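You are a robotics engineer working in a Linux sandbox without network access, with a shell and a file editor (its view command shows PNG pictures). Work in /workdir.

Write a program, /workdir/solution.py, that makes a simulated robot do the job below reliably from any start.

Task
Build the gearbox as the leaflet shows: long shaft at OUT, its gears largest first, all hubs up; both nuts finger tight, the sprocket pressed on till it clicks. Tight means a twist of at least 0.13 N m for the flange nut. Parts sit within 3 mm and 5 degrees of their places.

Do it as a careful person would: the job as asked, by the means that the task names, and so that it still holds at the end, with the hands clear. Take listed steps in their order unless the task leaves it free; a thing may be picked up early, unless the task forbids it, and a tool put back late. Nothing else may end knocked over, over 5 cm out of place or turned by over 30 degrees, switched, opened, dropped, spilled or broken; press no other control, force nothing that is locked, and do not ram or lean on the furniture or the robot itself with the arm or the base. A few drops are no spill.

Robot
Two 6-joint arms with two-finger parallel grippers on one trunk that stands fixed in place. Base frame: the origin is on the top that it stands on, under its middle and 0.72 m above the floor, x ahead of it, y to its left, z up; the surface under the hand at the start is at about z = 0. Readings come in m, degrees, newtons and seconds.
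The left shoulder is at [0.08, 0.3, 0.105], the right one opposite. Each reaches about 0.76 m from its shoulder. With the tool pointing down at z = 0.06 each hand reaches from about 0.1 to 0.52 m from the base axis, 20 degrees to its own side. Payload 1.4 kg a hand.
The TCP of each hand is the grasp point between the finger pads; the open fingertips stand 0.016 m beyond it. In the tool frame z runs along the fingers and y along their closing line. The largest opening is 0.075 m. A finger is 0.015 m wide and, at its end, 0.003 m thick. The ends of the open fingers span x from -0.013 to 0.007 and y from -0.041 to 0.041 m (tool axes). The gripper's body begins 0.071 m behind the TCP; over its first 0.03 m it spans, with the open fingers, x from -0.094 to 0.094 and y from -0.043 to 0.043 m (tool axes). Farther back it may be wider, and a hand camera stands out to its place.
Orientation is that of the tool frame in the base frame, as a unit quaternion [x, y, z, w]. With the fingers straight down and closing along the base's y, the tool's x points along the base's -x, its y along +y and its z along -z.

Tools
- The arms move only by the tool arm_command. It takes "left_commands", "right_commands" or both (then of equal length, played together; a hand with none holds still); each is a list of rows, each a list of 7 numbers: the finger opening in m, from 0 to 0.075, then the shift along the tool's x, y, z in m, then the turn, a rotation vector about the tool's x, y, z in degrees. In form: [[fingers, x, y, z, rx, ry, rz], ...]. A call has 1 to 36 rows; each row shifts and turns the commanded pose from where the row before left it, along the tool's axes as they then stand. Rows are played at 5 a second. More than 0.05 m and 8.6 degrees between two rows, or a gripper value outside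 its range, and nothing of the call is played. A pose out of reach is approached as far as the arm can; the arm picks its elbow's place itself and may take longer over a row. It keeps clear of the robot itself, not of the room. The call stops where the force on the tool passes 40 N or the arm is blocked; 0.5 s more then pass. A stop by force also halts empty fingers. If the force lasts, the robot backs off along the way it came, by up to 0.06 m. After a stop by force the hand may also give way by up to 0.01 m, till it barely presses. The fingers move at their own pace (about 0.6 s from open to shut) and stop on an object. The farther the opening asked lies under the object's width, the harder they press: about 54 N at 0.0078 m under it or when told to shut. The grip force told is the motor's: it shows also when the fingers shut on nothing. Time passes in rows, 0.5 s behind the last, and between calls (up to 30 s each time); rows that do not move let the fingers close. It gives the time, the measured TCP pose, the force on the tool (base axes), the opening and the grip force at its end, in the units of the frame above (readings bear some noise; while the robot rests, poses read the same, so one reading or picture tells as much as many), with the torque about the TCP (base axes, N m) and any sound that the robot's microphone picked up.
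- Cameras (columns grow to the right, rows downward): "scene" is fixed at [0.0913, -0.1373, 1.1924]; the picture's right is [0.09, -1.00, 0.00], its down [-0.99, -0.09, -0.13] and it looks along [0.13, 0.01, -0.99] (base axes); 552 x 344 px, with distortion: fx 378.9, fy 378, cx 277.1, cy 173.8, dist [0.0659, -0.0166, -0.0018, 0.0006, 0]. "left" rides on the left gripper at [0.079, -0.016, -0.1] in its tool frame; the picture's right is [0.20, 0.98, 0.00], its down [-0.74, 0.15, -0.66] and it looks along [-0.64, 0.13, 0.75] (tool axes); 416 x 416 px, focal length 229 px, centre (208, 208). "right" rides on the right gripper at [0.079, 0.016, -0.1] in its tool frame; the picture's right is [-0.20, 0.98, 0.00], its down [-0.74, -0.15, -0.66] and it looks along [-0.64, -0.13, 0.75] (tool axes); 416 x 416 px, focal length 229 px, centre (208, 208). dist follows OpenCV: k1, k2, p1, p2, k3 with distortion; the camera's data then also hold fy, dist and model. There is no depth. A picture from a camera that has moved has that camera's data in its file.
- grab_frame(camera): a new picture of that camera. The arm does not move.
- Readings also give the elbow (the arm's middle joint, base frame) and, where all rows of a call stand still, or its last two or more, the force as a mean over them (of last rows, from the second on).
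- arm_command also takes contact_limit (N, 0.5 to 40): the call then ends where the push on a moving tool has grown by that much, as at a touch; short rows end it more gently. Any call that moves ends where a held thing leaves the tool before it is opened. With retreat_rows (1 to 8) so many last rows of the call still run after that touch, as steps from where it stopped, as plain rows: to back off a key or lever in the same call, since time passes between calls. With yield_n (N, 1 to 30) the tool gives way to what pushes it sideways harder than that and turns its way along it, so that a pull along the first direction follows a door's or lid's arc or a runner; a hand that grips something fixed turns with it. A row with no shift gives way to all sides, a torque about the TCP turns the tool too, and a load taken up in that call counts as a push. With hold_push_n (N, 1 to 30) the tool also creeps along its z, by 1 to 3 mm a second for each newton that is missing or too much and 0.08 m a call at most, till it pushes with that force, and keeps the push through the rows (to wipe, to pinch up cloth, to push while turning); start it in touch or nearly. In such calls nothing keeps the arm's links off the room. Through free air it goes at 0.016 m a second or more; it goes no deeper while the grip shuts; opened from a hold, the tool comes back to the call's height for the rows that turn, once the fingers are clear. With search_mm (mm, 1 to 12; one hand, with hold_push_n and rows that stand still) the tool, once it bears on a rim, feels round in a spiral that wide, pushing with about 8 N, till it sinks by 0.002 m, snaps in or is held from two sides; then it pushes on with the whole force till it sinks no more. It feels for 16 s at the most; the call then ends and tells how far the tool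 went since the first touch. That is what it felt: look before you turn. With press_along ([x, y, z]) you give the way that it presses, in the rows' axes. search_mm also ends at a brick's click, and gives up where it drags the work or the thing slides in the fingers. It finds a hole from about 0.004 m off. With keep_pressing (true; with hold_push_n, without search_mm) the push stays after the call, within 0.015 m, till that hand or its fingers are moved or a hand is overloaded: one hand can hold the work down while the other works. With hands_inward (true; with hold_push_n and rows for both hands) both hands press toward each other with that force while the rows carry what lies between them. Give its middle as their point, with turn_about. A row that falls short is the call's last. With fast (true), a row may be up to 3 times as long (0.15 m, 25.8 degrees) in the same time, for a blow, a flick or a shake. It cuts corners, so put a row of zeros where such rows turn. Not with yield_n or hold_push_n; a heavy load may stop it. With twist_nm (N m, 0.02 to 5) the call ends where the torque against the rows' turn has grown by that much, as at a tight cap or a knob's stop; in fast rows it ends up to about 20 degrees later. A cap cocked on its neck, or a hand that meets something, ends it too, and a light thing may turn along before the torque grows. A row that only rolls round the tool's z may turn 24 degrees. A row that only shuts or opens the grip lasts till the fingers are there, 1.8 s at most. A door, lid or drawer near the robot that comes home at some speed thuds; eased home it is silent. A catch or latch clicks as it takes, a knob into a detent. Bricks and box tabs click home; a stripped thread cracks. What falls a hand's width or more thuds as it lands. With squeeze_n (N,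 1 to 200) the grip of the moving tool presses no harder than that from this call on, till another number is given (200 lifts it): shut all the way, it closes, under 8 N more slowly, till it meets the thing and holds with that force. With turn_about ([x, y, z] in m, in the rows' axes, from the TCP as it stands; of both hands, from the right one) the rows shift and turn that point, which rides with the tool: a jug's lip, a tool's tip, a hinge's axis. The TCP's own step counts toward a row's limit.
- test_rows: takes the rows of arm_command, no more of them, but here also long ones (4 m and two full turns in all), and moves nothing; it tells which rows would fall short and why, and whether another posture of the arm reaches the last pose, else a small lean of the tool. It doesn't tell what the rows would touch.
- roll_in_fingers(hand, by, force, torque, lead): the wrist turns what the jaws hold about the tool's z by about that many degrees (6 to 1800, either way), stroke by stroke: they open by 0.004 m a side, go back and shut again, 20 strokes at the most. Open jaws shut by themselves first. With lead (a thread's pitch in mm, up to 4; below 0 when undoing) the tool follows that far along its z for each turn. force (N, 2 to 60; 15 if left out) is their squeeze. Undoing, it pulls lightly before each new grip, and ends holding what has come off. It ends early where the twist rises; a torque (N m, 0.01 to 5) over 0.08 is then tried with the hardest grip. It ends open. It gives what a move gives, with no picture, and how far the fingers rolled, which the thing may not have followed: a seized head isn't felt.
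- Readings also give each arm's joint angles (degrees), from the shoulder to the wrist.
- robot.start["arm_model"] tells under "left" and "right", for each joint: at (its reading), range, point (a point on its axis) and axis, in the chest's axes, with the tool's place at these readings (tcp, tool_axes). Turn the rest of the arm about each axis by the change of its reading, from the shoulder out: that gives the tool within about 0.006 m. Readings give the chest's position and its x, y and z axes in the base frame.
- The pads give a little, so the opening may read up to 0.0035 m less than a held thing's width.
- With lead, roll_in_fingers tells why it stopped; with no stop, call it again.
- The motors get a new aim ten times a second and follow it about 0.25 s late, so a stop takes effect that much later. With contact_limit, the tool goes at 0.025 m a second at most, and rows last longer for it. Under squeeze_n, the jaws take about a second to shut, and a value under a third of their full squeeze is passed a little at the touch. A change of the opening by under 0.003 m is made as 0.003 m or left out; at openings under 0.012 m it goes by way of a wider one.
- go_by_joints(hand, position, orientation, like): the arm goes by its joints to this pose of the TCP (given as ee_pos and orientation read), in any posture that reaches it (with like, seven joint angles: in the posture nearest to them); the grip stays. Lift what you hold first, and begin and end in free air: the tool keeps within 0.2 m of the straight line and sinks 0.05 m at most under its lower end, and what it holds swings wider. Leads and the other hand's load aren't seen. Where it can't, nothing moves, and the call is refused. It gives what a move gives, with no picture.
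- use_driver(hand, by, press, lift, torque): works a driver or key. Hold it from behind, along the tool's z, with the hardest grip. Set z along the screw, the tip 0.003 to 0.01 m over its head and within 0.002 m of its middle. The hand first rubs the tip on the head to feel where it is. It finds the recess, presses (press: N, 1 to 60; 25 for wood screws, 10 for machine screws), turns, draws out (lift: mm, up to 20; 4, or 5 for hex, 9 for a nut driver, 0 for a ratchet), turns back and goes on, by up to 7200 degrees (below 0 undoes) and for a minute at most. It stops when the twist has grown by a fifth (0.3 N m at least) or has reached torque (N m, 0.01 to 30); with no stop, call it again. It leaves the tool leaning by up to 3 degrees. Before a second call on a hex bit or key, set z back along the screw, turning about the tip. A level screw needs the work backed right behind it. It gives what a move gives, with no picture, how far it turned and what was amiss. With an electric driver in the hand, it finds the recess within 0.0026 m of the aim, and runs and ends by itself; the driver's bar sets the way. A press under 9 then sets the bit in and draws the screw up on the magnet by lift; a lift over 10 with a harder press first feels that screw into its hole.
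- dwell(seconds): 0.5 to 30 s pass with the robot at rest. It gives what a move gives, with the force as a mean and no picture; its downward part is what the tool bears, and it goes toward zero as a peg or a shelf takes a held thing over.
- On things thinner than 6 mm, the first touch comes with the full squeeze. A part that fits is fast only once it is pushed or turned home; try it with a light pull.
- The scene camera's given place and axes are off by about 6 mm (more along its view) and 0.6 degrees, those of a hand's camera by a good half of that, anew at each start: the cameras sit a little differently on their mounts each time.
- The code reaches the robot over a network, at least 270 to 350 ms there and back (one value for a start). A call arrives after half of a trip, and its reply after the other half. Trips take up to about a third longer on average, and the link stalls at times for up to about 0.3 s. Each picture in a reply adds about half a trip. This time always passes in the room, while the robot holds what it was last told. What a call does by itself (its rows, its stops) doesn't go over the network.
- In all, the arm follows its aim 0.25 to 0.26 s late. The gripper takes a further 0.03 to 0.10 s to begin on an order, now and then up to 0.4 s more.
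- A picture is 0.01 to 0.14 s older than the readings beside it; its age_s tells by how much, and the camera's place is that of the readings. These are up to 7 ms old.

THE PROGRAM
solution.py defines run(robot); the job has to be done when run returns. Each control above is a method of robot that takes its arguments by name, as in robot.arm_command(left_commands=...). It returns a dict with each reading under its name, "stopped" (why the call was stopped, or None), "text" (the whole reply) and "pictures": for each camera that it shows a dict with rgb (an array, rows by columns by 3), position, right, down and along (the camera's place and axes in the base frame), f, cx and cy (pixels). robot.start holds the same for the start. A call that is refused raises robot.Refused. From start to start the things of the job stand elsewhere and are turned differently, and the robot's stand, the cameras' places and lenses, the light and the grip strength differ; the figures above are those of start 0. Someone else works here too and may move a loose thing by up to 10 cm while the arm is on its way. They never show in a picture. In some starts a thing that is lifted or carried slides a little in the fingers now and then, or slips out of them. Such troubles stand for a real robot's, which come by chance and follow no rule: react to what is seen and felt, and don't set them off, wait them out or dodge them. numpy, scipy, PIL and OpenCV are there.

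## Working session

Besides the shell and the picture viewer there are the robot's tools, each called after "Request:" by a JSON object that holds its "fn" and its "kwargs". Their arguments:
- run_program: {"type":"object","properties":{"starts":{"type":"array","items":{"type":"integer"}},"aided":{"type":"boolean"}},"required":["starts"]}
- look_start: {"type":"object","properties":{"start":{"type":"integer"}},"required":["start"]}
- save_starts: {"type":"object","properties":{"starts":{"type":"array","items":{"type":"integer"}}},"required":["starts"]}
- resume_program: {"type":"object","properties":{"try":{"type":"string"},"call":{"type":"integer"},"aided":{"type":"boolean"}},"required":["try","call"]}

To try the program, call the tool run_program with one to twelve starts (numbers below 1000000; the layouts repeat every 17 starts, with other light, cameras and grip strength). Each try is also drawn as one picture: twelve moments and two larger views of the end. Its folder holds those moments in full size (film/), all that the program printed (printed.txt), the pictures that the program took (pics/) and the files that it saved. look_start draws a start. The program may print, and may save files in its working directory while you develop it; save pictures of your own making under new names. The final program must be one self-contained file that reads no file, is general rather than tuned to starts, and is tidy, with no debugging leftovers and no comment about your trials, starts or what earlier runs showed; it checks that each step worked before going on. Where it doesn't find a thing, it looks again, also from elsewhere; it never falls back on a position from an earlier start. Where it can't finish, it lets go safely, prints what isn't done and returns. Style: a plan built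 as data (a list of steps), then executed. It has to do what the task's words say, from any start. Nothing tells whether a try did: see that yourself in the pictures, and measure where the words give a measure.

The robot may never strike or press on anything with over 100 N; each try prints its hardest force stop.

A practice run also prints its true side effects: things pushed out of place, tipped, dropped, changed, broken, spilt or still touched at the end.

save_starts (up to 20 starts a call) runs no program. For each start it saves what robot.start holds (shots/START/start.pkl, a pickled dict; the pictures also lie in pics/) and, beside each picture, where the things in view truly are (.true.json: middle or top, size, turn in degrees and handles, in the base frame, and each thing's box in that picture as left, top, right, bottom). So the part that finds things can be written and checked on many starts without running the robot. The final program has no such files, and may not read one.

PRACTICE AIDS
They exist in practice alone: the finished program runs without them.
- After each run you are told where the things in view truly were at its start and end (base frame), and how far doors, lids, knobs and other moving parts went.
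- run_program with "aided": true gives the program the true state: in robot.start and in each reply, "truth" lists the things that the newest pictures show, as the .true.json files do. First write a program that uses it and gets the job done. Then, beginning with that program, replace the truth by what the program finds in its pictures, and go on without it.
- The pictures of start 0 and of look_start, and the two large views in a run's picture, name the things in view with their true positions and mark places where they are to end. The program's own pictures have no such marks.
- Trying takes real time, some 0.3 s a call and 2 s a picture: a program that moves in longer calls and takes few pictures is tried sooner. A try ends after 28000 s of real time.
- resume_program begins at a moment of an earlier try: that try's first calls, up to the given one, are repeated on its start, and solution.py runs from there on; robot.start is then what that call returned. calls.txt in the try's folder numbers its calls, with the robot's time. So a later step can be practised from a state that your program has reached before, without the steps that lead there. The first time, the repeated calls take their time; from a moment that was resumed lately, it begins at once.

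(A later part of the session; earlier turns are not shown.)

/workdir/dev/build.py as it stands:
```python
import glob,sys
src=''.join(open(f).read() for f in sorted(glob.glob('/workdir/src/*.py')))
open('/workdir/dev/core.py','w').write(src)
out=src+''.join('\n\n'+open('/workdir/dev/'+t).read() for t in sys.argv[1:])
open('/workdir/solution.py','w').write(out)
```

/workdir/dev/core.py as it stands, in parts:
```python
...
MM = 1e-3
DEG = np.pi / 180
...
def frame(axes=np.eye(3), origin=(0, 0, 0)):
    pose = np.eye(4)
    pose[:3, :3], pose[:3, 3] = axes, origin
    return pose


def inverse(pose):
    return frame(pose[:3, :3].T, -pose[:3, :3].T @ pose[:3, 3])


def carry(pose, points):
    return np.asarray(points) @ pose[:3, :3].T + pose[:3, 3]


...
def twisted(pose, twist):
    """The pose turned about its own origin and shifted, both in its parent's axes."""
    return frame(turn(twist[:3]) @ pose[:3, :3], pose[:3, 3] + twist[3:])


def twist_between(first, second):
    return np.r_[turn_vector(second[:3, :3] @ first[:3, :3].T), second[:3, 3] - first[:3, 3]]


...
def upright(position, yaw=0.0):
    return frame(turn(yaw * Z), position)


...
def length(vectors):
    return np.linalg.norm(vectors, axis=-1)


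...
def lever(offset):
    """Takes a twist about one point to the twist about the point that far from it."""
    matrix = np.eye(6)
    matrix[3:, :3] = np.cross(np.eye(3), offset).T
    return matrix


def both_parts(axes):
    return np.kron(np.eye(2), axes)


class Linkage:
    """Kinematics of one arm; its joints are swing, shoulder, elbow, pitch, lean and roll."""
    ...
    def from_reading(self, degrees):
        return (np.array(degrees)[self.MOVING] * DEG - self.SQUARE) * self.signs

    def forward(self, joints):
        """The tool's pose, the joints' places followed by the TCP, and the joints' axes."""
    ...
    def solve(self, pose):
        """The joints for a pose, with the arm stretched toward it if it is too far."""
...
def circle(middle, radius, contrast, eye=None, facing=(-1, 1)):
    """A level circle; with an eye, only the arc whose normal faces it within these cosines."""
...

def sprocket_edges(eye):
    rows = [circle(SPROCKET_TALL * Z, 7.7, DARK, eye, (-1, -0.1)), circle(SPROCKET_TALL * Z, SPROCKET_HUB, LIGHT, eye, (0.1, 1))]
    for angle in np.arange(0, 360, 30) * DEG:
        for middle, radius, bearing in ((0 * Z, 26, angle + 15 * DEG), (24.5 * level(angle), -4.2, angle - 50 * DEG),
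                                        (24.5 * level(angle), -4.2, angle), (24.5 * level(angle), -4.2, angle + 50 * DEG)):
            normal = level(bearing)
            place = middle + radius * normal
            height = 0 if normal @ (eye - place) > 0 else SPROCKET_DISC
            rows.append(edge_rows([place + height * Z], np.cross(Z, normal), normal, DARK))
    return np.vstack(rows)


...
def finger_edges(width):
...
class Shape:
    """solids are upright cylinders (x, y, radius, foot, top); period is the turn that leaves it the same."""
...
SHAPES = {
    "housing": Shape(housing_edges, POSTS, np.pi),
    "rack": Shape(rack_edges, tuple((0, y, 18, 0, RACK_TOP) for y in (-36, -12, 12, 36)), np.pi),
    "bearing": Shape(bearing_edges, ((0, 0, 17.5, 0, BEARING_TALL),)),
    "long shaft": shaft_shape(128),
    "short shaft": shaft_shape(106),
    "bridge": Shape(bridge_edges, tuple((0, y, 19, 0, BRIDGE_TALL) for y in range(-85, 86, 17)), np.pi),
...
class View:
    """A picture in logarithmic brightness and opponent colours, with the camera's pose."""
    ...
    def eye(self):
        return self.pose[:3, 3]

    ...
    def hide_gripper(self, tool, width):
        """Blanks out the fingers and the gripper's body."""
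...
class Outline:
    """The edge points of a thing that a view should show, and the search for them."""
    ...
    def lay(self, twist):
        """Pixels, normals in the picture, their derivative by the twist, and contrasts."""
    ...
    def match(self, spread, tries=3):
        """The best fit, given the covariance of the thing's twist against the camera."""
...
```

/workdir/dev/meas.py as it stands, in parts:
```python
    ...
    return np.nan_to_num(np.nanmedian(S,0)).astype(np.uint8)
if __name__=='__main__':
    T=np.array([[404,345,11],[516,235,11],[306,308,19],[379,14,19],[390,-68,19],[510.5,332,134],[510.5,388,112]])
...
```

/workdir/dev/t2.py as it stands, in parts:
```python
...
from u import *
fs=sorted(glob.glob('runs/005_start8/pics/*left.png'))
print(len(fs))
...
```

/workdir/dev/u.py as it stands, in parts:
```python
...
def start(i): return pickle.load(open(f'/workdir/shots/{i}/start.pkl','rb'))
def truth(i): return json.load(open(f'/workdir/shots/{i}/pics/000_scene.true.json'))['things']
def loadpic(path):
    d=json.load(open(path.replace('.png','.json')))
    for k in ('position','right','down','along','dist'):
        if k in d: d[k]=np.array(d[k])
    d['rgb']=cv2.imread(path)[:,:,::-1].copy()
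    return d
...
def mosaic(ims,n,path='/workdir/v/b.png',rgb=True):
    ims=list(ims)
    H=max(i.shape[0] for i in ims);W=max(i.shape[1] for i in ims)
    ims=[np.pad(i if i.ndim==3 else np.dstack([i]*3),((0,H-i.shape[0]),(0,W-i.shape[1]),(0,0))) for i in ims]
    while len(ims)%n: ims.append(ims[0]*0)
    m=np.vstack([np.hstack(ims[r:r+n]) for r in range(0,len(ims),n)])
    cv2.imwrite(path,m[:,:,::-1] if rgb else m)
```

View /workdir/v/b.png

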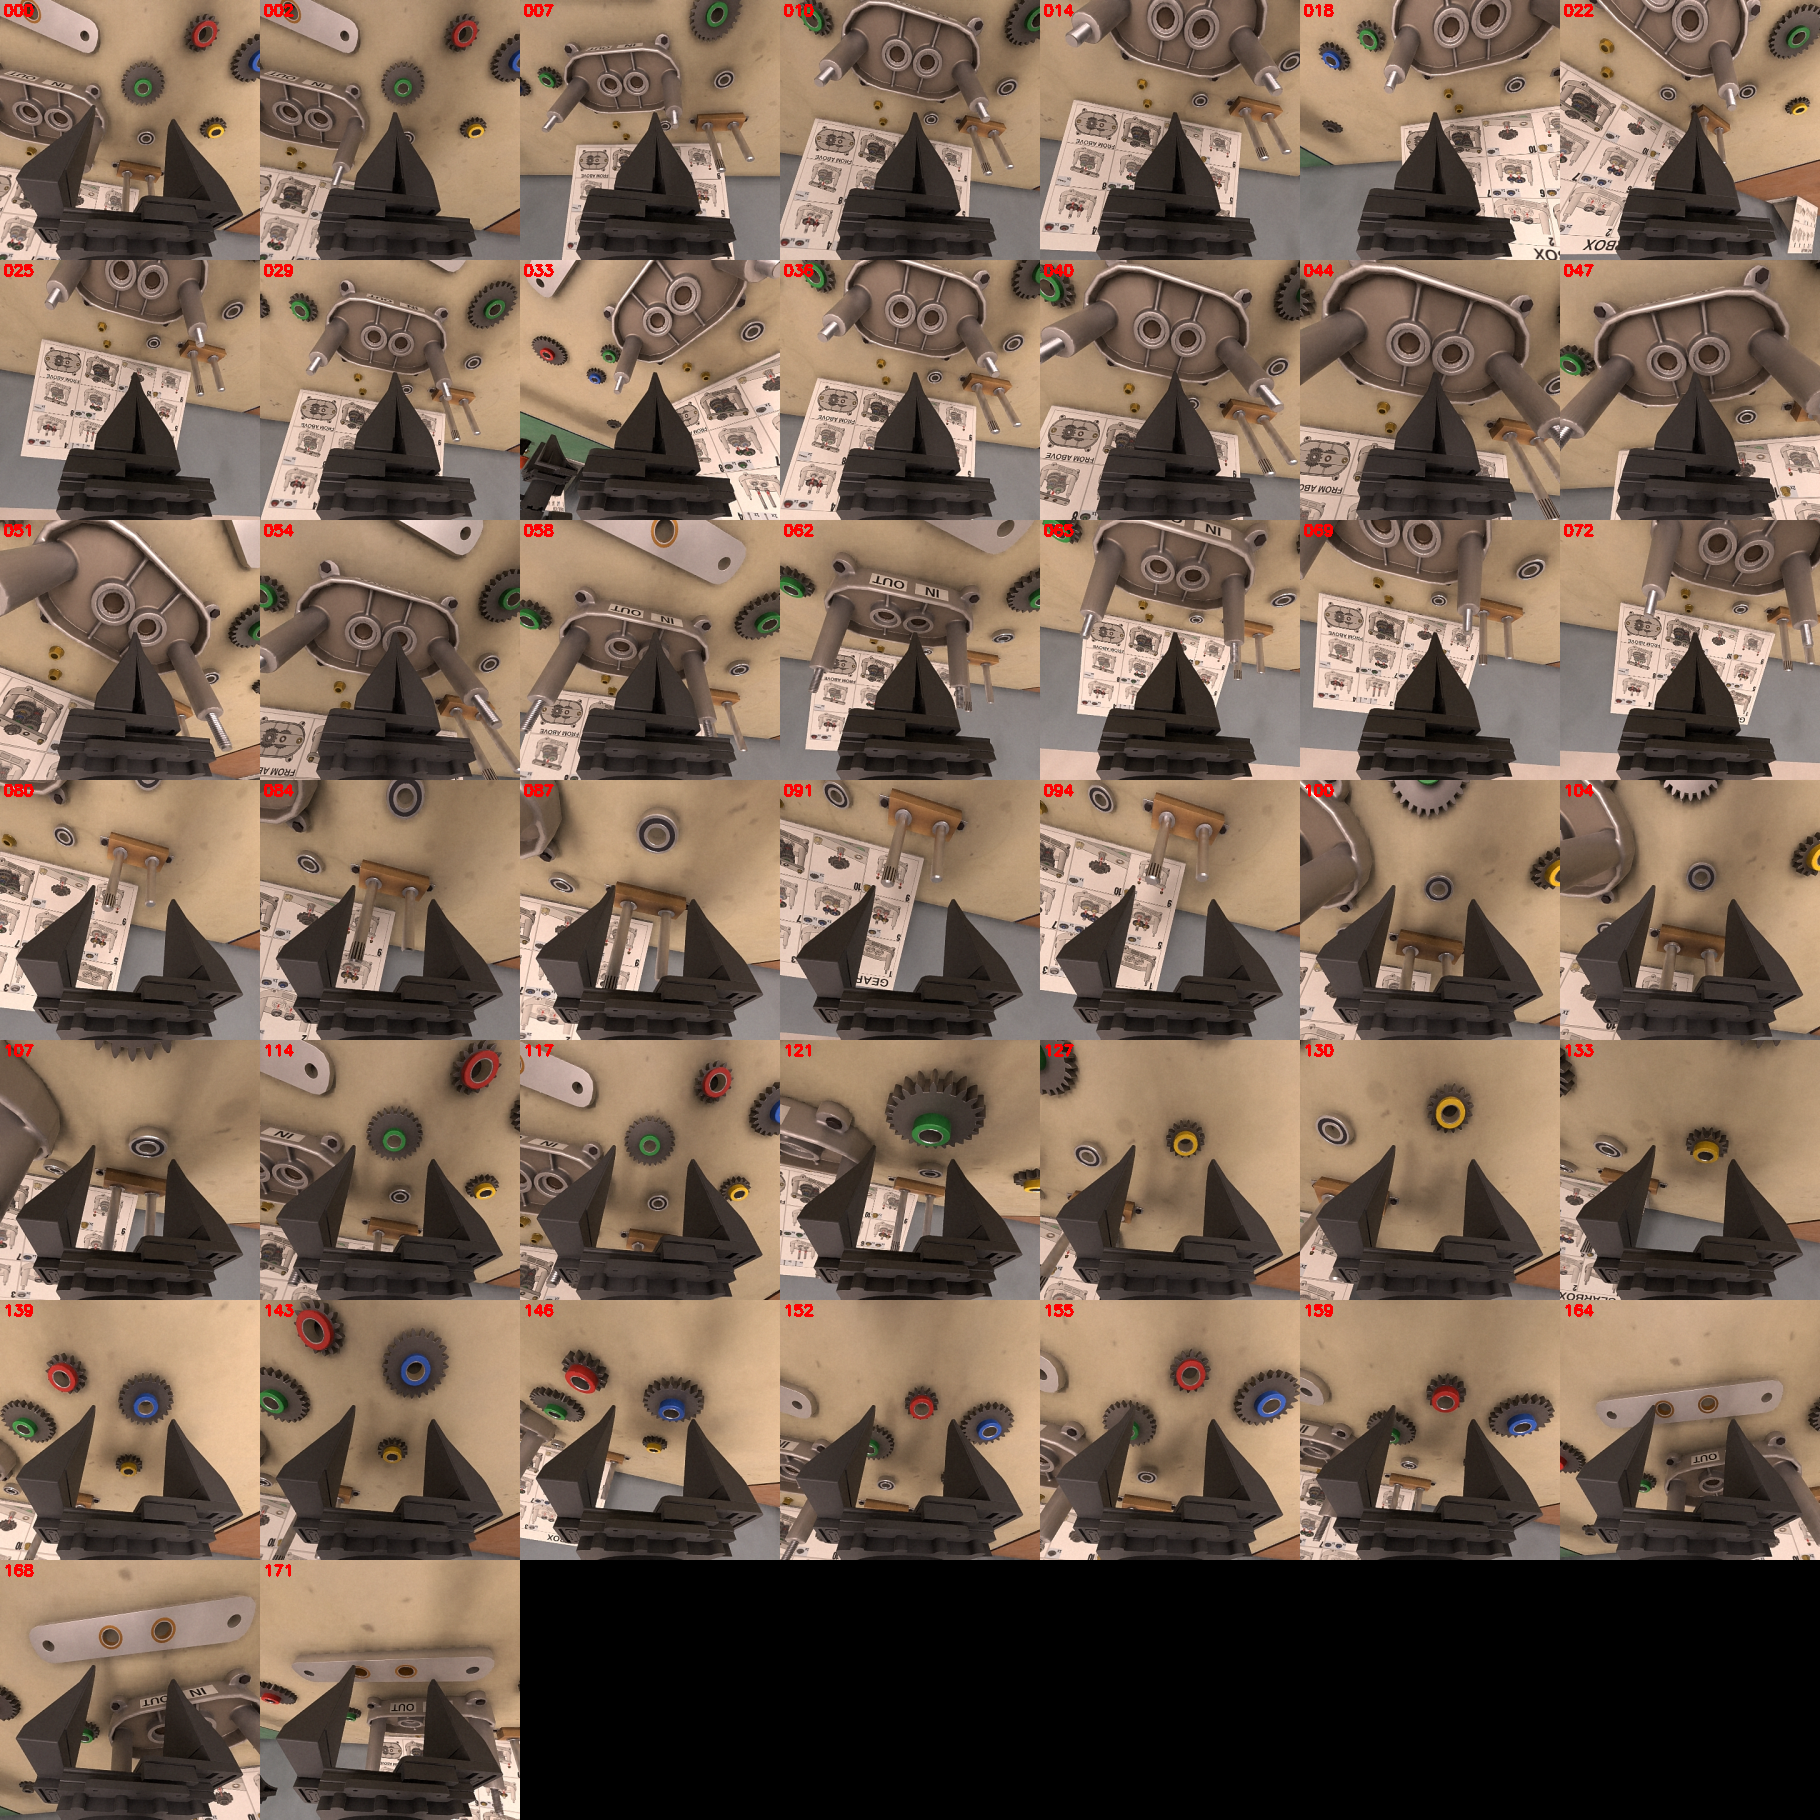

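```bash
cd /workdir; head -c 1500 runs/006_start4/calls.txt; echo; head -c 2500 runs/005_start8/printed.txt; python - <<'E'
import pickle
s=pickle.load(open('/workdir/shots/8/start.pkl','rb'))
print({k:(v if k not in('pictures','arm_model','text') else '...') for k,v in s.items()})
print({k:v for k,v in s['pictures']['left'].items() if k!='rgb'})
L=pickle.load(open('/workdir/runs/006_start4/log.pkl','rb'));print(type(L),len(L))
E
```

```text
1 2.1 s arm_command
2 3.3 s arm_command
3 5.1 s arm_command
4 6.2 s arm_command
5 8.3 s arm_command
6 9.4 s arm_command
7 11.6 s arm_command
8 12.9 s arm_command
9 15.5 s arm_command
10 16.6 s arm_command
11 17.1 s grab_frame
12 18.8 s arm_command
13 19.9 s arm_command
14 20.3 s grab_frame
15 22.0 s arm_command
16 23.3 s arm_command
17 23.7 s grab_frame
18 25.8 s arm_command
19 26.1 s grab_frame
20 28.7 s arm_command
21 29.7 s arm_command
22 30.1 s grab_frame
23 32.6 s arm_command
24 33.7 s arm_command
25 34.1 s grab_frame
26 36.2 s arm_command
27 36.7 s grab_frame
28 40.4 s arm_command
29 41.5 s arm_command
30 43.8 s arm_command
31 44.9 s arm_command
32 47.8 s arm_command
33 49.0 s arm_command
34 51.2 s arm_command
35 52.3 s arm_command
36 53.8 s arm_command
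37 54.9 s arm_command
38 55.3 s grab_frame
39 57.1 s arm_command
40 58.3 s arm_command
41 58.7 s grab_frame
42 60.2 s arm_command
43 61.3 s arm_command
44 61.7 s grab_frame
45 63.3 s arm_command
46 64.4 s arm_command
47 66.5 s arm_command
48 67.8 s arm_command
49 69.4 s arm_command
50 70.6 s arm_command
51 71.0 s grab_frame
52 72.7 s arm_command
53 73.8 s arm_command
54 74.2 s grab_frame
55 75.7 s arm_command
56 76.8 s arm_command
57 77.3 s grab_frame
58 79.1 s arm_command
59 80.2 s arm_command
60 82.6 s arm_command
61 83.8 s arm_command
62 85.5 s arm_command
63 86.0 s grab_frame
64 88.1 s arm_command
65 88.6 s grab_frame
66 90.7 s arm_command
67 91.2 s grab_frame
68 93.4 s arm_command
69 93.9 s grab_frame
70 95.8 s arm_
no housing (0.4, 0.18, 0.17)
no housing (0.4, 0.13, 0.17)
no housing (0.42, 0.2, 0.17)
left hand out of reach, approached as far as the arm can row 3 (row 3: the arm would meet the robot's body; short by 0.007 m and 4.0 degrees)
Traceback (most recent call last):
  File "solution.py", line 81, in run
    for n in ('small blue-hubbed gear','large red-hubbed gear','small green-hubbed gear'): close(R,T[n]['centre'],n,20)
                                                                                           ~~~~~^^^^^^^^^^^^^^^^^^^^^^^
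  File "solution.py", line 73, in close
    via(A,[*(c[:2]),0.1],pose(yaw,0))
    ~~~^^^^^^^^^^^^^^^^^^^^^^^^^^^^^^
  File "solution.py", line 57, in via
    assert ik(A.h,p,Rr) is not None,(p,)
           ^^^^^^^^^^^^^^^^^^^^^^^^
AssertionError: ([np.float64(0.379), np.float64(0.014), 0.1],)
{'stopped': None, 'text': '...', 't': 0.0, 'left_ee_pos': [0.3067, 0.2968, 0.1189], 'left_orientation': [0.001, 1.0, -0.004, -0.001], 'left_contact_force': [0.4, 0.1, -0.1], 'left_torque': [-0.02, -0.03, -0.01], 'left_width': 0.0749, 'left_grasp_force': 0.0, 'left_joint angles': [0.5, 4.1, 0.0, 101.8, 74.2, 89.6, 0.3], 'left_elbow': [0.099, 0.2999, 0.3681], 'right_ee_pos': [0.3961, -0.2965, 0.1218], 'right_orientation': [-0.008, 1.0, 0.005, -0.014], 'right_contact_force': [0.4, 0.0, 0.7], 'right_torque': [0.04, 0.01, 0.02], 'right_width': 0.0749, 'right_grasp_force': 0.1, 'right_joint angles': [0.4, 25.9, 0.0, 73.8, 81.9, 89.4, -0.5], 'right_elbow': [0.195, -0.2989, 0.3432], 'chest position': [-0.0001, -0.0001, 0.1048], 'chest axes': [[1.0, 0.0, 0.0], [0.0, 1.0, 0.0], [0.0, 0.0, 1.0]], 'pictures': '...', 'arm_model': '...'}
{'position': array([0.2285, 0.2806, 0.2188]), 'right': array([-0.2007,  0.9796, -0.0063]), 'down': array([0.7397, 0.1558, 0.6546]), 'along': array([ 0.6422,  0.1267, -0.7559]), 'f': 229.1, 'cx': 208.0, 'cy': 208.0, 'age_s': 0.098}
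<class 'list'> 25
```

```bash
cd /workdir; cat > src/d_belief.py <<'E'


# -------------------------------------------------------------------- belief

class Belief:
    """The Kalman filter. Its members keep their own estimates and get a slot in the covariance."""

    SIZE = 216

    def __init__(self):
        self.spread = np.zeros((self.SIZE, self.SIZE))
        self.members = []

    def enrol(self, member, sigmas):
        first = self.members[-1].slot.stop if self.members else 0
        member.slot = slice(first, first + len(sigmas))
        self.members.append(member)
        self.reset(member, sigmas)

    def reset(self, member, sigmas):
        self.fade(member.slot, 0.0)
        self.loosen(member.slot, sigmas)

    def fade(self, slot, kept):
        self.spread[slot] *= np.reshape(kept, (-1, 1))
        self.spread[:, slot] *= kept

    def loosen(self, slot, sigmas):
        self.spread[slot, slot] += np.diag(np.square(sigmas))

    def update(self, slope, noise, information, target):
        """Takes in a measurement of slope @ state + noise, given in information form."""
        shared = self.spread @ slope.T
        gain = shared @ np.linalg.inv(np.eye(len(slope)) + information @ (slope @ shared + noise))
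        change = gain @ target
        self.spread -= gain @ information @ shared.T
        self.spread = (self.spread + self.spread.T) / 2
        for member in self.members:
            member.correct(change[member.slot])


def sigmas_of(lean, yaw, across, up):
    """Standard deviations of an upright thing's twist, from degrees and mm."""
    return np.array([lean * DEG, lean * DEG, yaw * DEG, across * MM, across * MM, up * MM])


class Body:
    """Something with an uncertain pose in its parent's frame; with no parent, in the base frame."""

    def __init__(self, belief, local, sigmas, parent=None):
        self.belief, self.local, self.parent = belief, local, parent
        belief.enrol(self, sigmas)

    @property
    def pose(self):
        return self.parent.pose @ self.local if self.parent else self.local

    @property
    def position(self):
        return self.pose[:3, 3]

    def correct(self, change):
        self.local = twisted(self.local, change)

    def slope(self):
        """The derivative of its twist in the base frame by the filter's state."""
        if not self.parent:
            return np.eye(6, Belief.SIZE, self.slot.start)
        outer = self.parent.pose
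        slope = lever(outer[:3, :3] @ self.local[:3, 3]) @ self.parent.slope()
        slope[:, self.slot] = both_parts(outer[:3, :3])
        return slope

    def slope_against(self, other):
        return self.slope() - lever(self.position - other.pose[:3, 3]) @ other.slope()

    def doubt_against(self, other):
        """The standard deviation of its level position as seen from the other."""
        slope = self.slope_against(other)[3:5]
        return np.sqrt(np.linalg.eigvalsh(slope @ self.belief.spread @ slope.T)[-1])

    def put(self, parent, local, sigmas):
        self.parent, self.local = parent, local
        self.belief.reset(self, sigmas)


class Thing(Body):
    def __init__(self, belief, kind):
        super().__init__(belief, np.eye(4), np.zeros(6))
        self.kind, self.shape, self.known = kind, SHAPES[kind], False

    def put(self, parent, local, sigmas):
        super().put(parent, local, sigmas)
        self.known = True

    def solids(self):
        """Its cylinders in the base frame."""
        solids = np.array(self.shape.solids) * MM
        middles = carry(self.pose, np.c_[solids[:, :2], solids[:, 3:].mean(1)])
        halves = (solids[:, 4] - solids[:, 3]) / 2
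        return np.c_[middles[:, :2], solids[:, 2], middles[:, 2] - halves, middles[:, 2] + halves]


class Hand:
    """Where a tool truly is. Each joint errs by an offset, a give under load, a scale and a drift."""

    OFFSET = np.array([2.5, 2.5, 2.5, 2.5, 2.5, 2.5]) * DEG
    GIVE = np.array([0.0, 0.12, 0.15, 0.4, 0.4, 0.0]) * DEG
    SCALE = np.array([0.3, 0.3, 0.3, 0.3, 0.3, 0.3]) * DEG
    DRIFT = np.array([0.12, 0.1, 0.1, 0.15, 0.15, 0.15]) * DEG

    def __init__(self, belief, start, side):
        self.belief, self.side, self.linkage = belief, side, Linkage(start, side)
        self.errors = np.zeros((4, 6))
        belief.enrol(self, np.r_[self.OFFSET, self.GIVE, self.SCALE, self.DRIFT])
        self.home = self.joints = self.linkage.from_reading(start[side + "_joint angles"])
        self.width = start[side + "_width"]
        picture = start["pictures"][side]
        sign = 1 if side == "left" else -1
        axes = np.array([[0.2029 * sign, 0.9792, 0], [-0.7382, 0.1530 * sign, -0.6570], [-0.6434, 0.1333 * sign, 0.7539]]).T
        self.mount = frame(Rotation.from_matrix(axes).as_matrix(), np.array([78.9, -16.45 * sign, -100.1]) * MM)
        self.camera = Body(belief, self.mount, np.repeat([0.25 * DEG, 3 * MM], 3), self)
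        self.read(View(picture).told @ inverse(self.mount))

    def factors(self, joints):
        loads = self.linkage.loads(*self.linkage.forward(joints)[1:])
        return np.array([np.ones(6), loads, joints - self.home, np.ones(6)])

    def read(self, told):
        """Takes in the tool's pose as the motors tell it."""
        joints = self.linkage.solve(told)
        kept = np.exp(-abs(joints - self.joints) / (20 * DEG) - length(joints - self.joints) / (120 * DEG))
        drift = slice(self.slot.stop - 6, self.slot.stop)
        self.belief.fade(drift, kept)
        self.belief.loosen(drift, self.DRIFT * np.sqrt(1 - kept ** 2))
        self.errors[3] *= kept
        self.told, self.joints, self.now = told, joints, self.factors(joints)
        self.correct(np.zeros(24))

    def correct(self, change):
        self.errors += change.reshape(4, 6)
        self.pose, spots, hinges = self.linkage.forward(self.joints + (self.errors * self.now).sum(0))
        self.by_joints = np.hstack([hinges, np.cross(hinges, spots[6] - spots[:6])]).T

    def slope(self):
        slope = np.zeros((6, Belief.SIZE))
        slope[:, self.slot] = np.tile(self.by_joints, 4) * self.now.ravel()
        return slope

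    def joints_for(self, pose):
        """What the joints read when the tool truly has this pose."""
        joints = self.linkage.solve(pose)
        return joints - (self.errors * self.factors(joints - self.errors[0])).sum(0)
E
python dev/build.py; cat > dev/t3.py <<'E'
import sys;sys.path.insert(0,'dev')
from u import *
from core import *
import time
KIND={'ball bearing':'bearing','short input shaft':'short shaft','long output shaft':'long shaft','bearing bridge':'bridge','flange nut':'nut','drive sprocket':'sprocket'}
def kind(n): return KIND.get(n,n.replace('-hubbed',''))
def draw(view,rgb,items,k=2):
    im=cv2.resize(rgb,None,fx=k,fy=k,interpolation=cv2.INTER_CUBIC)
    for o,m,txt in items:
        px=o.lay(m.twist if m else np.zeros(6))[0]
        for p in px: cv2.circle(im,tuple(np.int32((p*k-0.5)*16)),12,(0,255,255) if m and m.share>0.4 else (255,0,0),-1,cv2.LINE_AA,4)
        if len(px): cv2.putText(im,txt,tuple(np.int32(px.max(0)*k)),0,.4,(0,0,255),1)
    return im
if __name__=='__main__':
    S=start(8);B=Belief();H=Hand(B,S,'left')
    T=[]
    def add(k,p,yaw,s):
        t=Thing(B,k);t.put(None,upright(p,yaw),s);T.append(t)
    add('housing',[.395,.16,0],0,sigmas_of(.05,.3,1,.2))
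    add('rack',[.51,.36,0],0,sigmas_of(.05,.3,1,.2))
    for t in truth(8):
        k=kind(t['name'])
        if k in SHAPES: add(k,[*t['centre'][:2],.006 if 'shaft' in k else 0],np.radians(t['yaw']-(90 if k=='bridge' else 0)),sigmas_of(.2,2 if k in('bridge','nut','sprocket') else 0,1,.3))
    fs=sorted(glob.glob('runs/005_start8/pics/*left.png'));ims=[];poses=[]
    noise=np.diag(sigmas_of(.1,.1,.1,.1)**2)
    for f in fs:
        t0=time.time()
        pic=loadpic(f);n=int(f[-12:-9]);w=0 if 0<n<75 else .0749
        v=View(pic,'left');H.read(v.told@inverse(H.mount));items=[]
        v.pose=H.camera.pose
        sl=-lever(H.pose[:3,3]-H.camera.position)@H.camera.slope()+H.slope()
        o=Outline(v,Shape(finger_edges(w/MM)),H.pose,[],False);m=o.match(sl@B.spread@sl.T+noise)
        if m and m.share>.4: B.update(sl,noise,m.information,m.target)
        items.append((o,m,'%.2f'%m.share));v.pose=H.camera.pose;v.hide_gripper(H.pose,w)
        txt=[f'fingers {m.share:.2f}']
        for t in T:
            v=copy_=__import__('copy').copy(v);v.pose=H.camera.pose
            sl=t.slope_against(H.camera);sol=np.vstack([x.solids() for x in T if x is not t])
            o=Outline(v,t.shape,t.pose,sol);m=o.match(sl@B.spread@sl.T+noise)
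            if m is None: continue
            items.append((o,m,'%.2f'%m.share));txt.append(f'{t.kind[:9]} {m.share:.2f}/{m.count}')
            if m.share>.45 and m.count>25: B.update(sl,noise,m.information,m.target)
        print(n,'%.2fs'%(time.time()-t0),np.degrees(H.errors[0]).round(1),np.degrees(H.errors[3]).round(2),' '.join(txt[:5]))
        ims.append(draw(v,pic['rgb'],items));poses.append(H.camera.pose)
    pickle.dump((ims,poses,[(t.kind,t.pose) for t in T]),open('dev/t3.pkl','wb'))
    print(np.degrees(H.errors).round(2),twist_between(H.mount,H.camera.local)*1e3)
    for t in T: print(t.kind,t.position*1e3)
    mosaic([ims[i] for i in (0,3,13,26,33,42)],3)
E
python dev/t3.py
```

```text
0 0.41s [ 1.2  2.5 -2.2  2.8 -1.8  1.2] [ 0.    0.   -0.    0.01 -0.01  0.  ] fingers 0.94 housing 0.89/327 rack 0.90/69 short sha 0.85/24 bearing 0.97/89
2 0.16s [ 1.1  2.6 -2.2  2.8 -1.8  1.3] [ 0.    0.   -0.    0.01 -0.    0.  ] fingers 0.28 housing 0.88/394 bearing 0.98/21 small red 0.74/59 small yel 0.70/59
7 0.20s [ 1.4  3.3 -2.2  3.  -1.8  1. ] [ 0.14 -0.03 -0.    0.17  0.06 -0.1 ] fingers 0.25 housing 0.86/521 rack 0.79/69 bearing 0.95/38 short sha 0.78/40
10 0.17s [ 1.4  3.2 -2.2  3.  -1.8  0.8] [ 0.11 -0.01 -0.02  0.17  0.11 -0.13] fingers 0.25 housing 0.82/530 rack 0.72/56 bearing 0.97/88 short sha 0.73/40
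14 0.15s [ 1.4  3.  -2.1  3.  -2.   0.7] [-0.1  -0.02 -0.08  0.17 -0.05 -0.16] fingers 0.27 housing 0.83/429 rack 0.66/67 bearing 0.97/88 short sha 0.73/40
18 0.19s [ 1.4  2.9 -2.   3.  -1.8  0.8] [ 0.04  0.   -0.01  0.26  0.1  -0.1 ] fingers 0.26 housing 0.85/372 bearing 0.97/88 small blu 0.84/59 small gre 0.74/59
22 0.16s [ 1.3  2.8 -2.   2.9 -1.8  0.9] [-0.09  0.   -0.08  0.03 -0.03 -0.05] fingers 0.21 housing 0.86/302 rack 0.80/55 bearing 0.97/89 short sha 0.89/24
25 0.15s [ 1.3  3.1 -2.1  2.9 -1.8  0.8] [ 0.11  0.12  0.01 -0.03 -0.05 -0.13] fingers 0.29 housing 0.86/406 rack 0.76/59 bearing 0.97/88 short sha 0.77/40
29 0.16s [ 1.3  3.1 -2.1  3.  -1.7  0.9] [ 0.1   0.04  0.06  0.17  0.2  -0.14] fingers 0.28 housing 0.87/521 rack 0.87/53 bearing 0.97/41 short sha 0.78/40
33 0.17s [ 1.3  3.1 -2.   3.  -1.7  0.9] [ 0.04 -0.01  0.05  0.25  0.02 -0.03] fingers 0.28 housing 0.84/459 bearing 0.96/88 large red 0.80/59 small blu 0.74/59
36 0.16s [ 1.3  3.1 -2.1  3.  -1.6  1. ] [-0.14  0.01 -0.    0.08  0.08 -0.05] fingers 0.25 housing 0.81/511 rack 0.73/60 bearing 0.98/88 short sha 0.75/40
40 0.16s [ 1.2  3.1 -2.2  3.1 -1.6  1. ] [-0.12 -0.01 -0.11  0.05  0.24  0.05] fingers 0.25 housing 0.79/517 rack 0.68/59 bearing 0.95/28 short sha 0.62/28
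44 0.14s [ 1.2  3.  -2.3  3.1 -1.6  1. ] [-0.06  0.02 -0.08  0.05  0.28  0.01] fingers 0.28 housing 0.76/451 rack 0.68/45 short sha 0.68/13 bearing 0.87/39
47 0.12s [ 1.3  3.1 -2.3  3.1 -1.6  1. ] [ 0.16  0.05 -0.    0.05  0.17  0.04] fingers 0.28 housing 0.77/464 rack 0.62/12 bearing 0.97/88 small gre 0.74/50
51 0.14s [ 1.3  3.1 -2.4  3.2 -1.6  1. ] [ 0.03 -0.05 -0.04  0.12  0.24 -0.05] fingers 0.10 housing 0.76/411 rack 1.00/12 bearing 0.96/53 large gre 0.49/20
54 0.16s [ 1.3  3.1 -2.9  3.3 -1.5  1. ] [ 0.2  -0.05 -0.16  0.13  0.39  0.14] fingers 0.25 housing 0.81/427 rack 0.77/13 bearing 0.95/88 long shaf 0.84/23
58 0.19s [ 1.3  2.9 -3.   3.2 -1.5  1.1] [ 0.42 -0.03  0.17 -0.    0.08 -0.21] fingers 0.25 housing 0.81/333 rack 0.85/40 short sha 0.64/24 bearing 0.90/88
62 0.17s [ 1.2  2.7 -3.7  3.1 -1.5  1.2] [ 0.43  0.05  0.17 -0.31 -0.11 -0.4 ] fingers 0.29 housing 0.71/482 rack 0.83/45 bearing 0.66/29 short sha 0.42/40
65 0.15s [ 1.1  2.6 -4.1  3.1 -1.5  1.2] [ 0.11 -0.02  0.12 -0.35 -0.3  -0.53] fingers 0.26 housing 0.79/500 rack 0.92/39 bearing 0.92/87 short sha 0.59/40
69 0.15s [ 1.1  2.5 -4.2  3.1 -1.5  1.2] [-0.06 -0.08  0.09 -0.32 -0.27 -0.22] fingers 0.26 housing 0.82/334 rack 0.91/57 bearing 0.97/88 short sha 0.67/40
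72 0.14s [ 1.1  2.5 -4.5  3.1 -1.5  1.2] [ 0.14 -0.05  0.16 -0.07 -0.08 -0.47] fingers 0.15 housing 0.84/409 rack 0.63/27 bearing 0.94/88 short sha 0.45/16
80 0.20s [ 1.   2.5 -4.3  3.1 -1.6  1.3] [-0.11 -0.09 -0.06 -0.22 -0.44  0.36] fingers 0.95 housing 0.97/25 rack 0.67/77 bearing 0.97/88 short sha 0.60/39
84 0.13s [ 1.   2.5 -4.3  3.1 -1.6  1.3] [-0.03 -0.11 -0.11 -0.18 -0.41  0.33] fingers 0.96 housing 0.77/30 rack 0.65/78 bearing 0.95/88 short sha 0.48/39
87 0.23s [ 1.   2.6 -4.3  3.2 -1.7  1.3] [-0.09 -0.03 -0.14 -0.17 -0.38  0.32] fingers 0.93 housing 0.67/26 rack 0.90/65 bearing 0.92/88 short sha 0.65/24
91 0.09s [ 1.   2.6 -4.2  3.1 -1.7  1.3] [ 0.02 -0.05 -0.07 -0.13 -0.24  0.34] fingers 0.95 rack 0.63/78 bearing 0.93/88 short sha 0.54/39 long shaf 0.44/40
94 0.10s [ 1.   2.6 -4.1  3.1 -1.7  1.4] [ 0.01 -0.05 -0.05 -0.11 -0.31  0.37] fingers 0.95 rack 0.64/78 bearing 0.94/89 short sha 0.52/40 long shaf 0.48/40
100 0.16s [ 1.   2.6 -4.7  3.2 -1.7  1.4] [ 0.07 -0.11 -0.22 -0.05 -0.22  0.42] fingers 0.93 housing 0.60/76 rack 0.79/75 short sha 0.54/24 bearing 0.86/90
104 0.14s [ 1.   2.6 -4.8  3.2 -1.7  1.4] [ 0.11 -0.15 -0.19  0.16 -0.18  0.46] fingers 0.95 housing 0.57/80 rack 0.66/69 bearing 0.94/23 short sha 0.27/24
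107 0.13s [ 1.   2.6 -4.9  3.2 -1.7  1.4] [-0.13  0.03 -0.03 -0.1  -0.16  0.18] fingers 0.96 housing 0.45/45 rack 0.90/62 bearing 0.86/66 short sha 0.81/24
114 0.20s [ 1.   2.5 -5.2  3.2 -1.7  1.4] [ 0.34 -0.08 -0.13  0.06 -0.24  0.19] fingers 0.90 housing 0.85/169 rack 0.97/36 bearing 0.95/88 small red 0.74/59
117 0.15s [ 1.1  2.5 -5.6  3.3 -1.7  1.4] [ 0.36 -0.35 -0.15  0.58 -0.21  0.12] fingers 0.76 housing 0.90/146 bearing 0.93/88 small red 0.71/59 small yel 0.70/59
121 0.19s [ 1.1  2.5 -5.4  3.3 -1.7  1.5] [ 0.41 -0.05 -0.17 -0.06 -0.21  0.21] fingers 0.81 housing 0.58/133 rack 0.76/66 short sha 0.63/24 bearing 0.89/88
127 0.10s [ 1.   2.5 -5.5  3.3 -1.8  1.5] [-0.15 -0.16 -0.13 -0.02 -0.6   0.25] fingers 0.96 rack 0.74/12 bearing 0.91/89 small yel 0.60/59
130 0.10s [ 1.1  2.6 -5.5  3.3 -1.8  1.5] [ 0.14 -0.19 -0.2  -0.09 -0.6   0.35] fingers 0.96 rack 0.86/30 bearing 0.86/89 long shaf 0.58/12 small yel 0.77/58
133 0.10s [ 1.   2.6 -5.5  3.3 -1.8  1.5] [-0.12 -0.05 -0.02  0.09 -0.46  0.44] fingers 0.95 rack 0.85/33 bearing 0.61/52 bearing 0.93/89 small yel 0.70/59
139 0.10s [ 1.   2.7 -5.5  3.3 -1.9  1.5] [-0.26  0.06 -0.   -0.09 -0.6   0.52] fingers 0.96 small red 0.65/59 small yel 0.61/59 large blu 0.67/59 large gre 0.73/59
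143 0.10s [ 1.   2.7 -5.4  3.3 -1.9  1.5] [ 0.04  0.01 -0.04 -0.11 -0.52  0.48] fingers 0.97 small red 0.73/59 small yel 0.68/59 large blu 0.80/59 large gre 0.69/50
146 0.15s [ 1.   2.6 -5.3  3.3 -1.9  1.5] [-0.07 -0.06 -0.07  0.05 -0.17  0.41] fingers 0.96 housing 0.77/58 rack 0.72/21 bearing 0.41/75 short sha 0.53/24
152 0.18s [ 1.1  2.7 -5.1  3.2 -1.9  1.5] [ 0.17  0.16  0.08 -0.4  -0.3   0.23] fingers 0.84 housing 0.55/45 bearing 0.97/46 small red 0.58/59 large blu 0.72/59
155 0.14s [ 1.1  2.7 -5.   3.2 -1.9  1.5] [ 0.19  0.06  0.07 -0.31 -0.28  0.2 ] fingers 0.91 housing 0.76/60 bearing 0.97/88 small red 0.69/59 large blu 0.73/59
159 0.17s [ 1.1  2.7 -5.   3.2 -1.9  1.5] [-0.06  0.24  0.13 -0.6  -0.28  0.23] fingers 0.92 housing 0.61/134 rack 0.87/50 bearing 0.92/88 long shaf 0.71/17
164 0.17s [ 1.1  2.5 -4.5  3.2 -1.9  1.6] [ 0.15  0.01  0.38  0.28  0.56 -0.17] fingers 0.95 housing 0.56/160 large red 0.78/11 small gre 0.82/9 bridge 0.74/138
168 0.14s [ 1.   2.5 -4.3  3.2 -1.9  1.6] [-0.09  0.    0.35  0.13  0.45 -0.22] fingers 0.86 housing 0.54/167 small gre 0.69/32 bridge 0.72/150
171 0.16s [ 1.1  2.4 -4.3  3.2 -1.9  1.7] [ 0.11  0.07  0.28  0.04  0.11 -0.18] fingers 0.94 housing 0.62/251 rack 0.53/22 long shaf 0.45/18 large red 0.54/54
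[[ 1.05  2.41 -4.32  3.18 -1.89  1.65]
 [ 0.   -0.05  0.47  0.1   0.66  0.  ]
 [-1.45 -0.22  0.69  1.04 -0.25 -0.88]
 [ 0.11  0.07  0.28  0.04  0.11 -0.18]] [ 2.882   5.9762  0.5448  2.3995 -3.8158 -1.6381]
housing [392.2144 158.974   -0.0018]
rack [506.112  360.4342  -0.0755]
bearing [514.4403 235.5885   0.0741]
short shaft [506.1998 388.9208   5.5018]
bearing [400.6576 344.7329   0.1309]
long shaft [506.391  332.4503   5.7617]
small red gear [220.5365 358.6252  -0.3371]
large red gear [283.6286 -85.6025  -0.0184]
small yellow gear [346.1023 458.5662  -0.0762]
large yellow gear [118.  13.   0.]
large blue gear [227.0295 447.2632   0.6712]
small blue gear [389.4126 -69.5004   0.163 ]
large green gear [302.799  306.953    0.0745]
small green gear [377.8408  12.3688  -0.3074]
bridge [247.1559 129.1835   0.5989]
nut [511.6141 110.8871  -0.048 ]
nut [558.8742 127.0423  -0.1397]
sprocket [ 556.3487 -238.7858    0.178 ]
```

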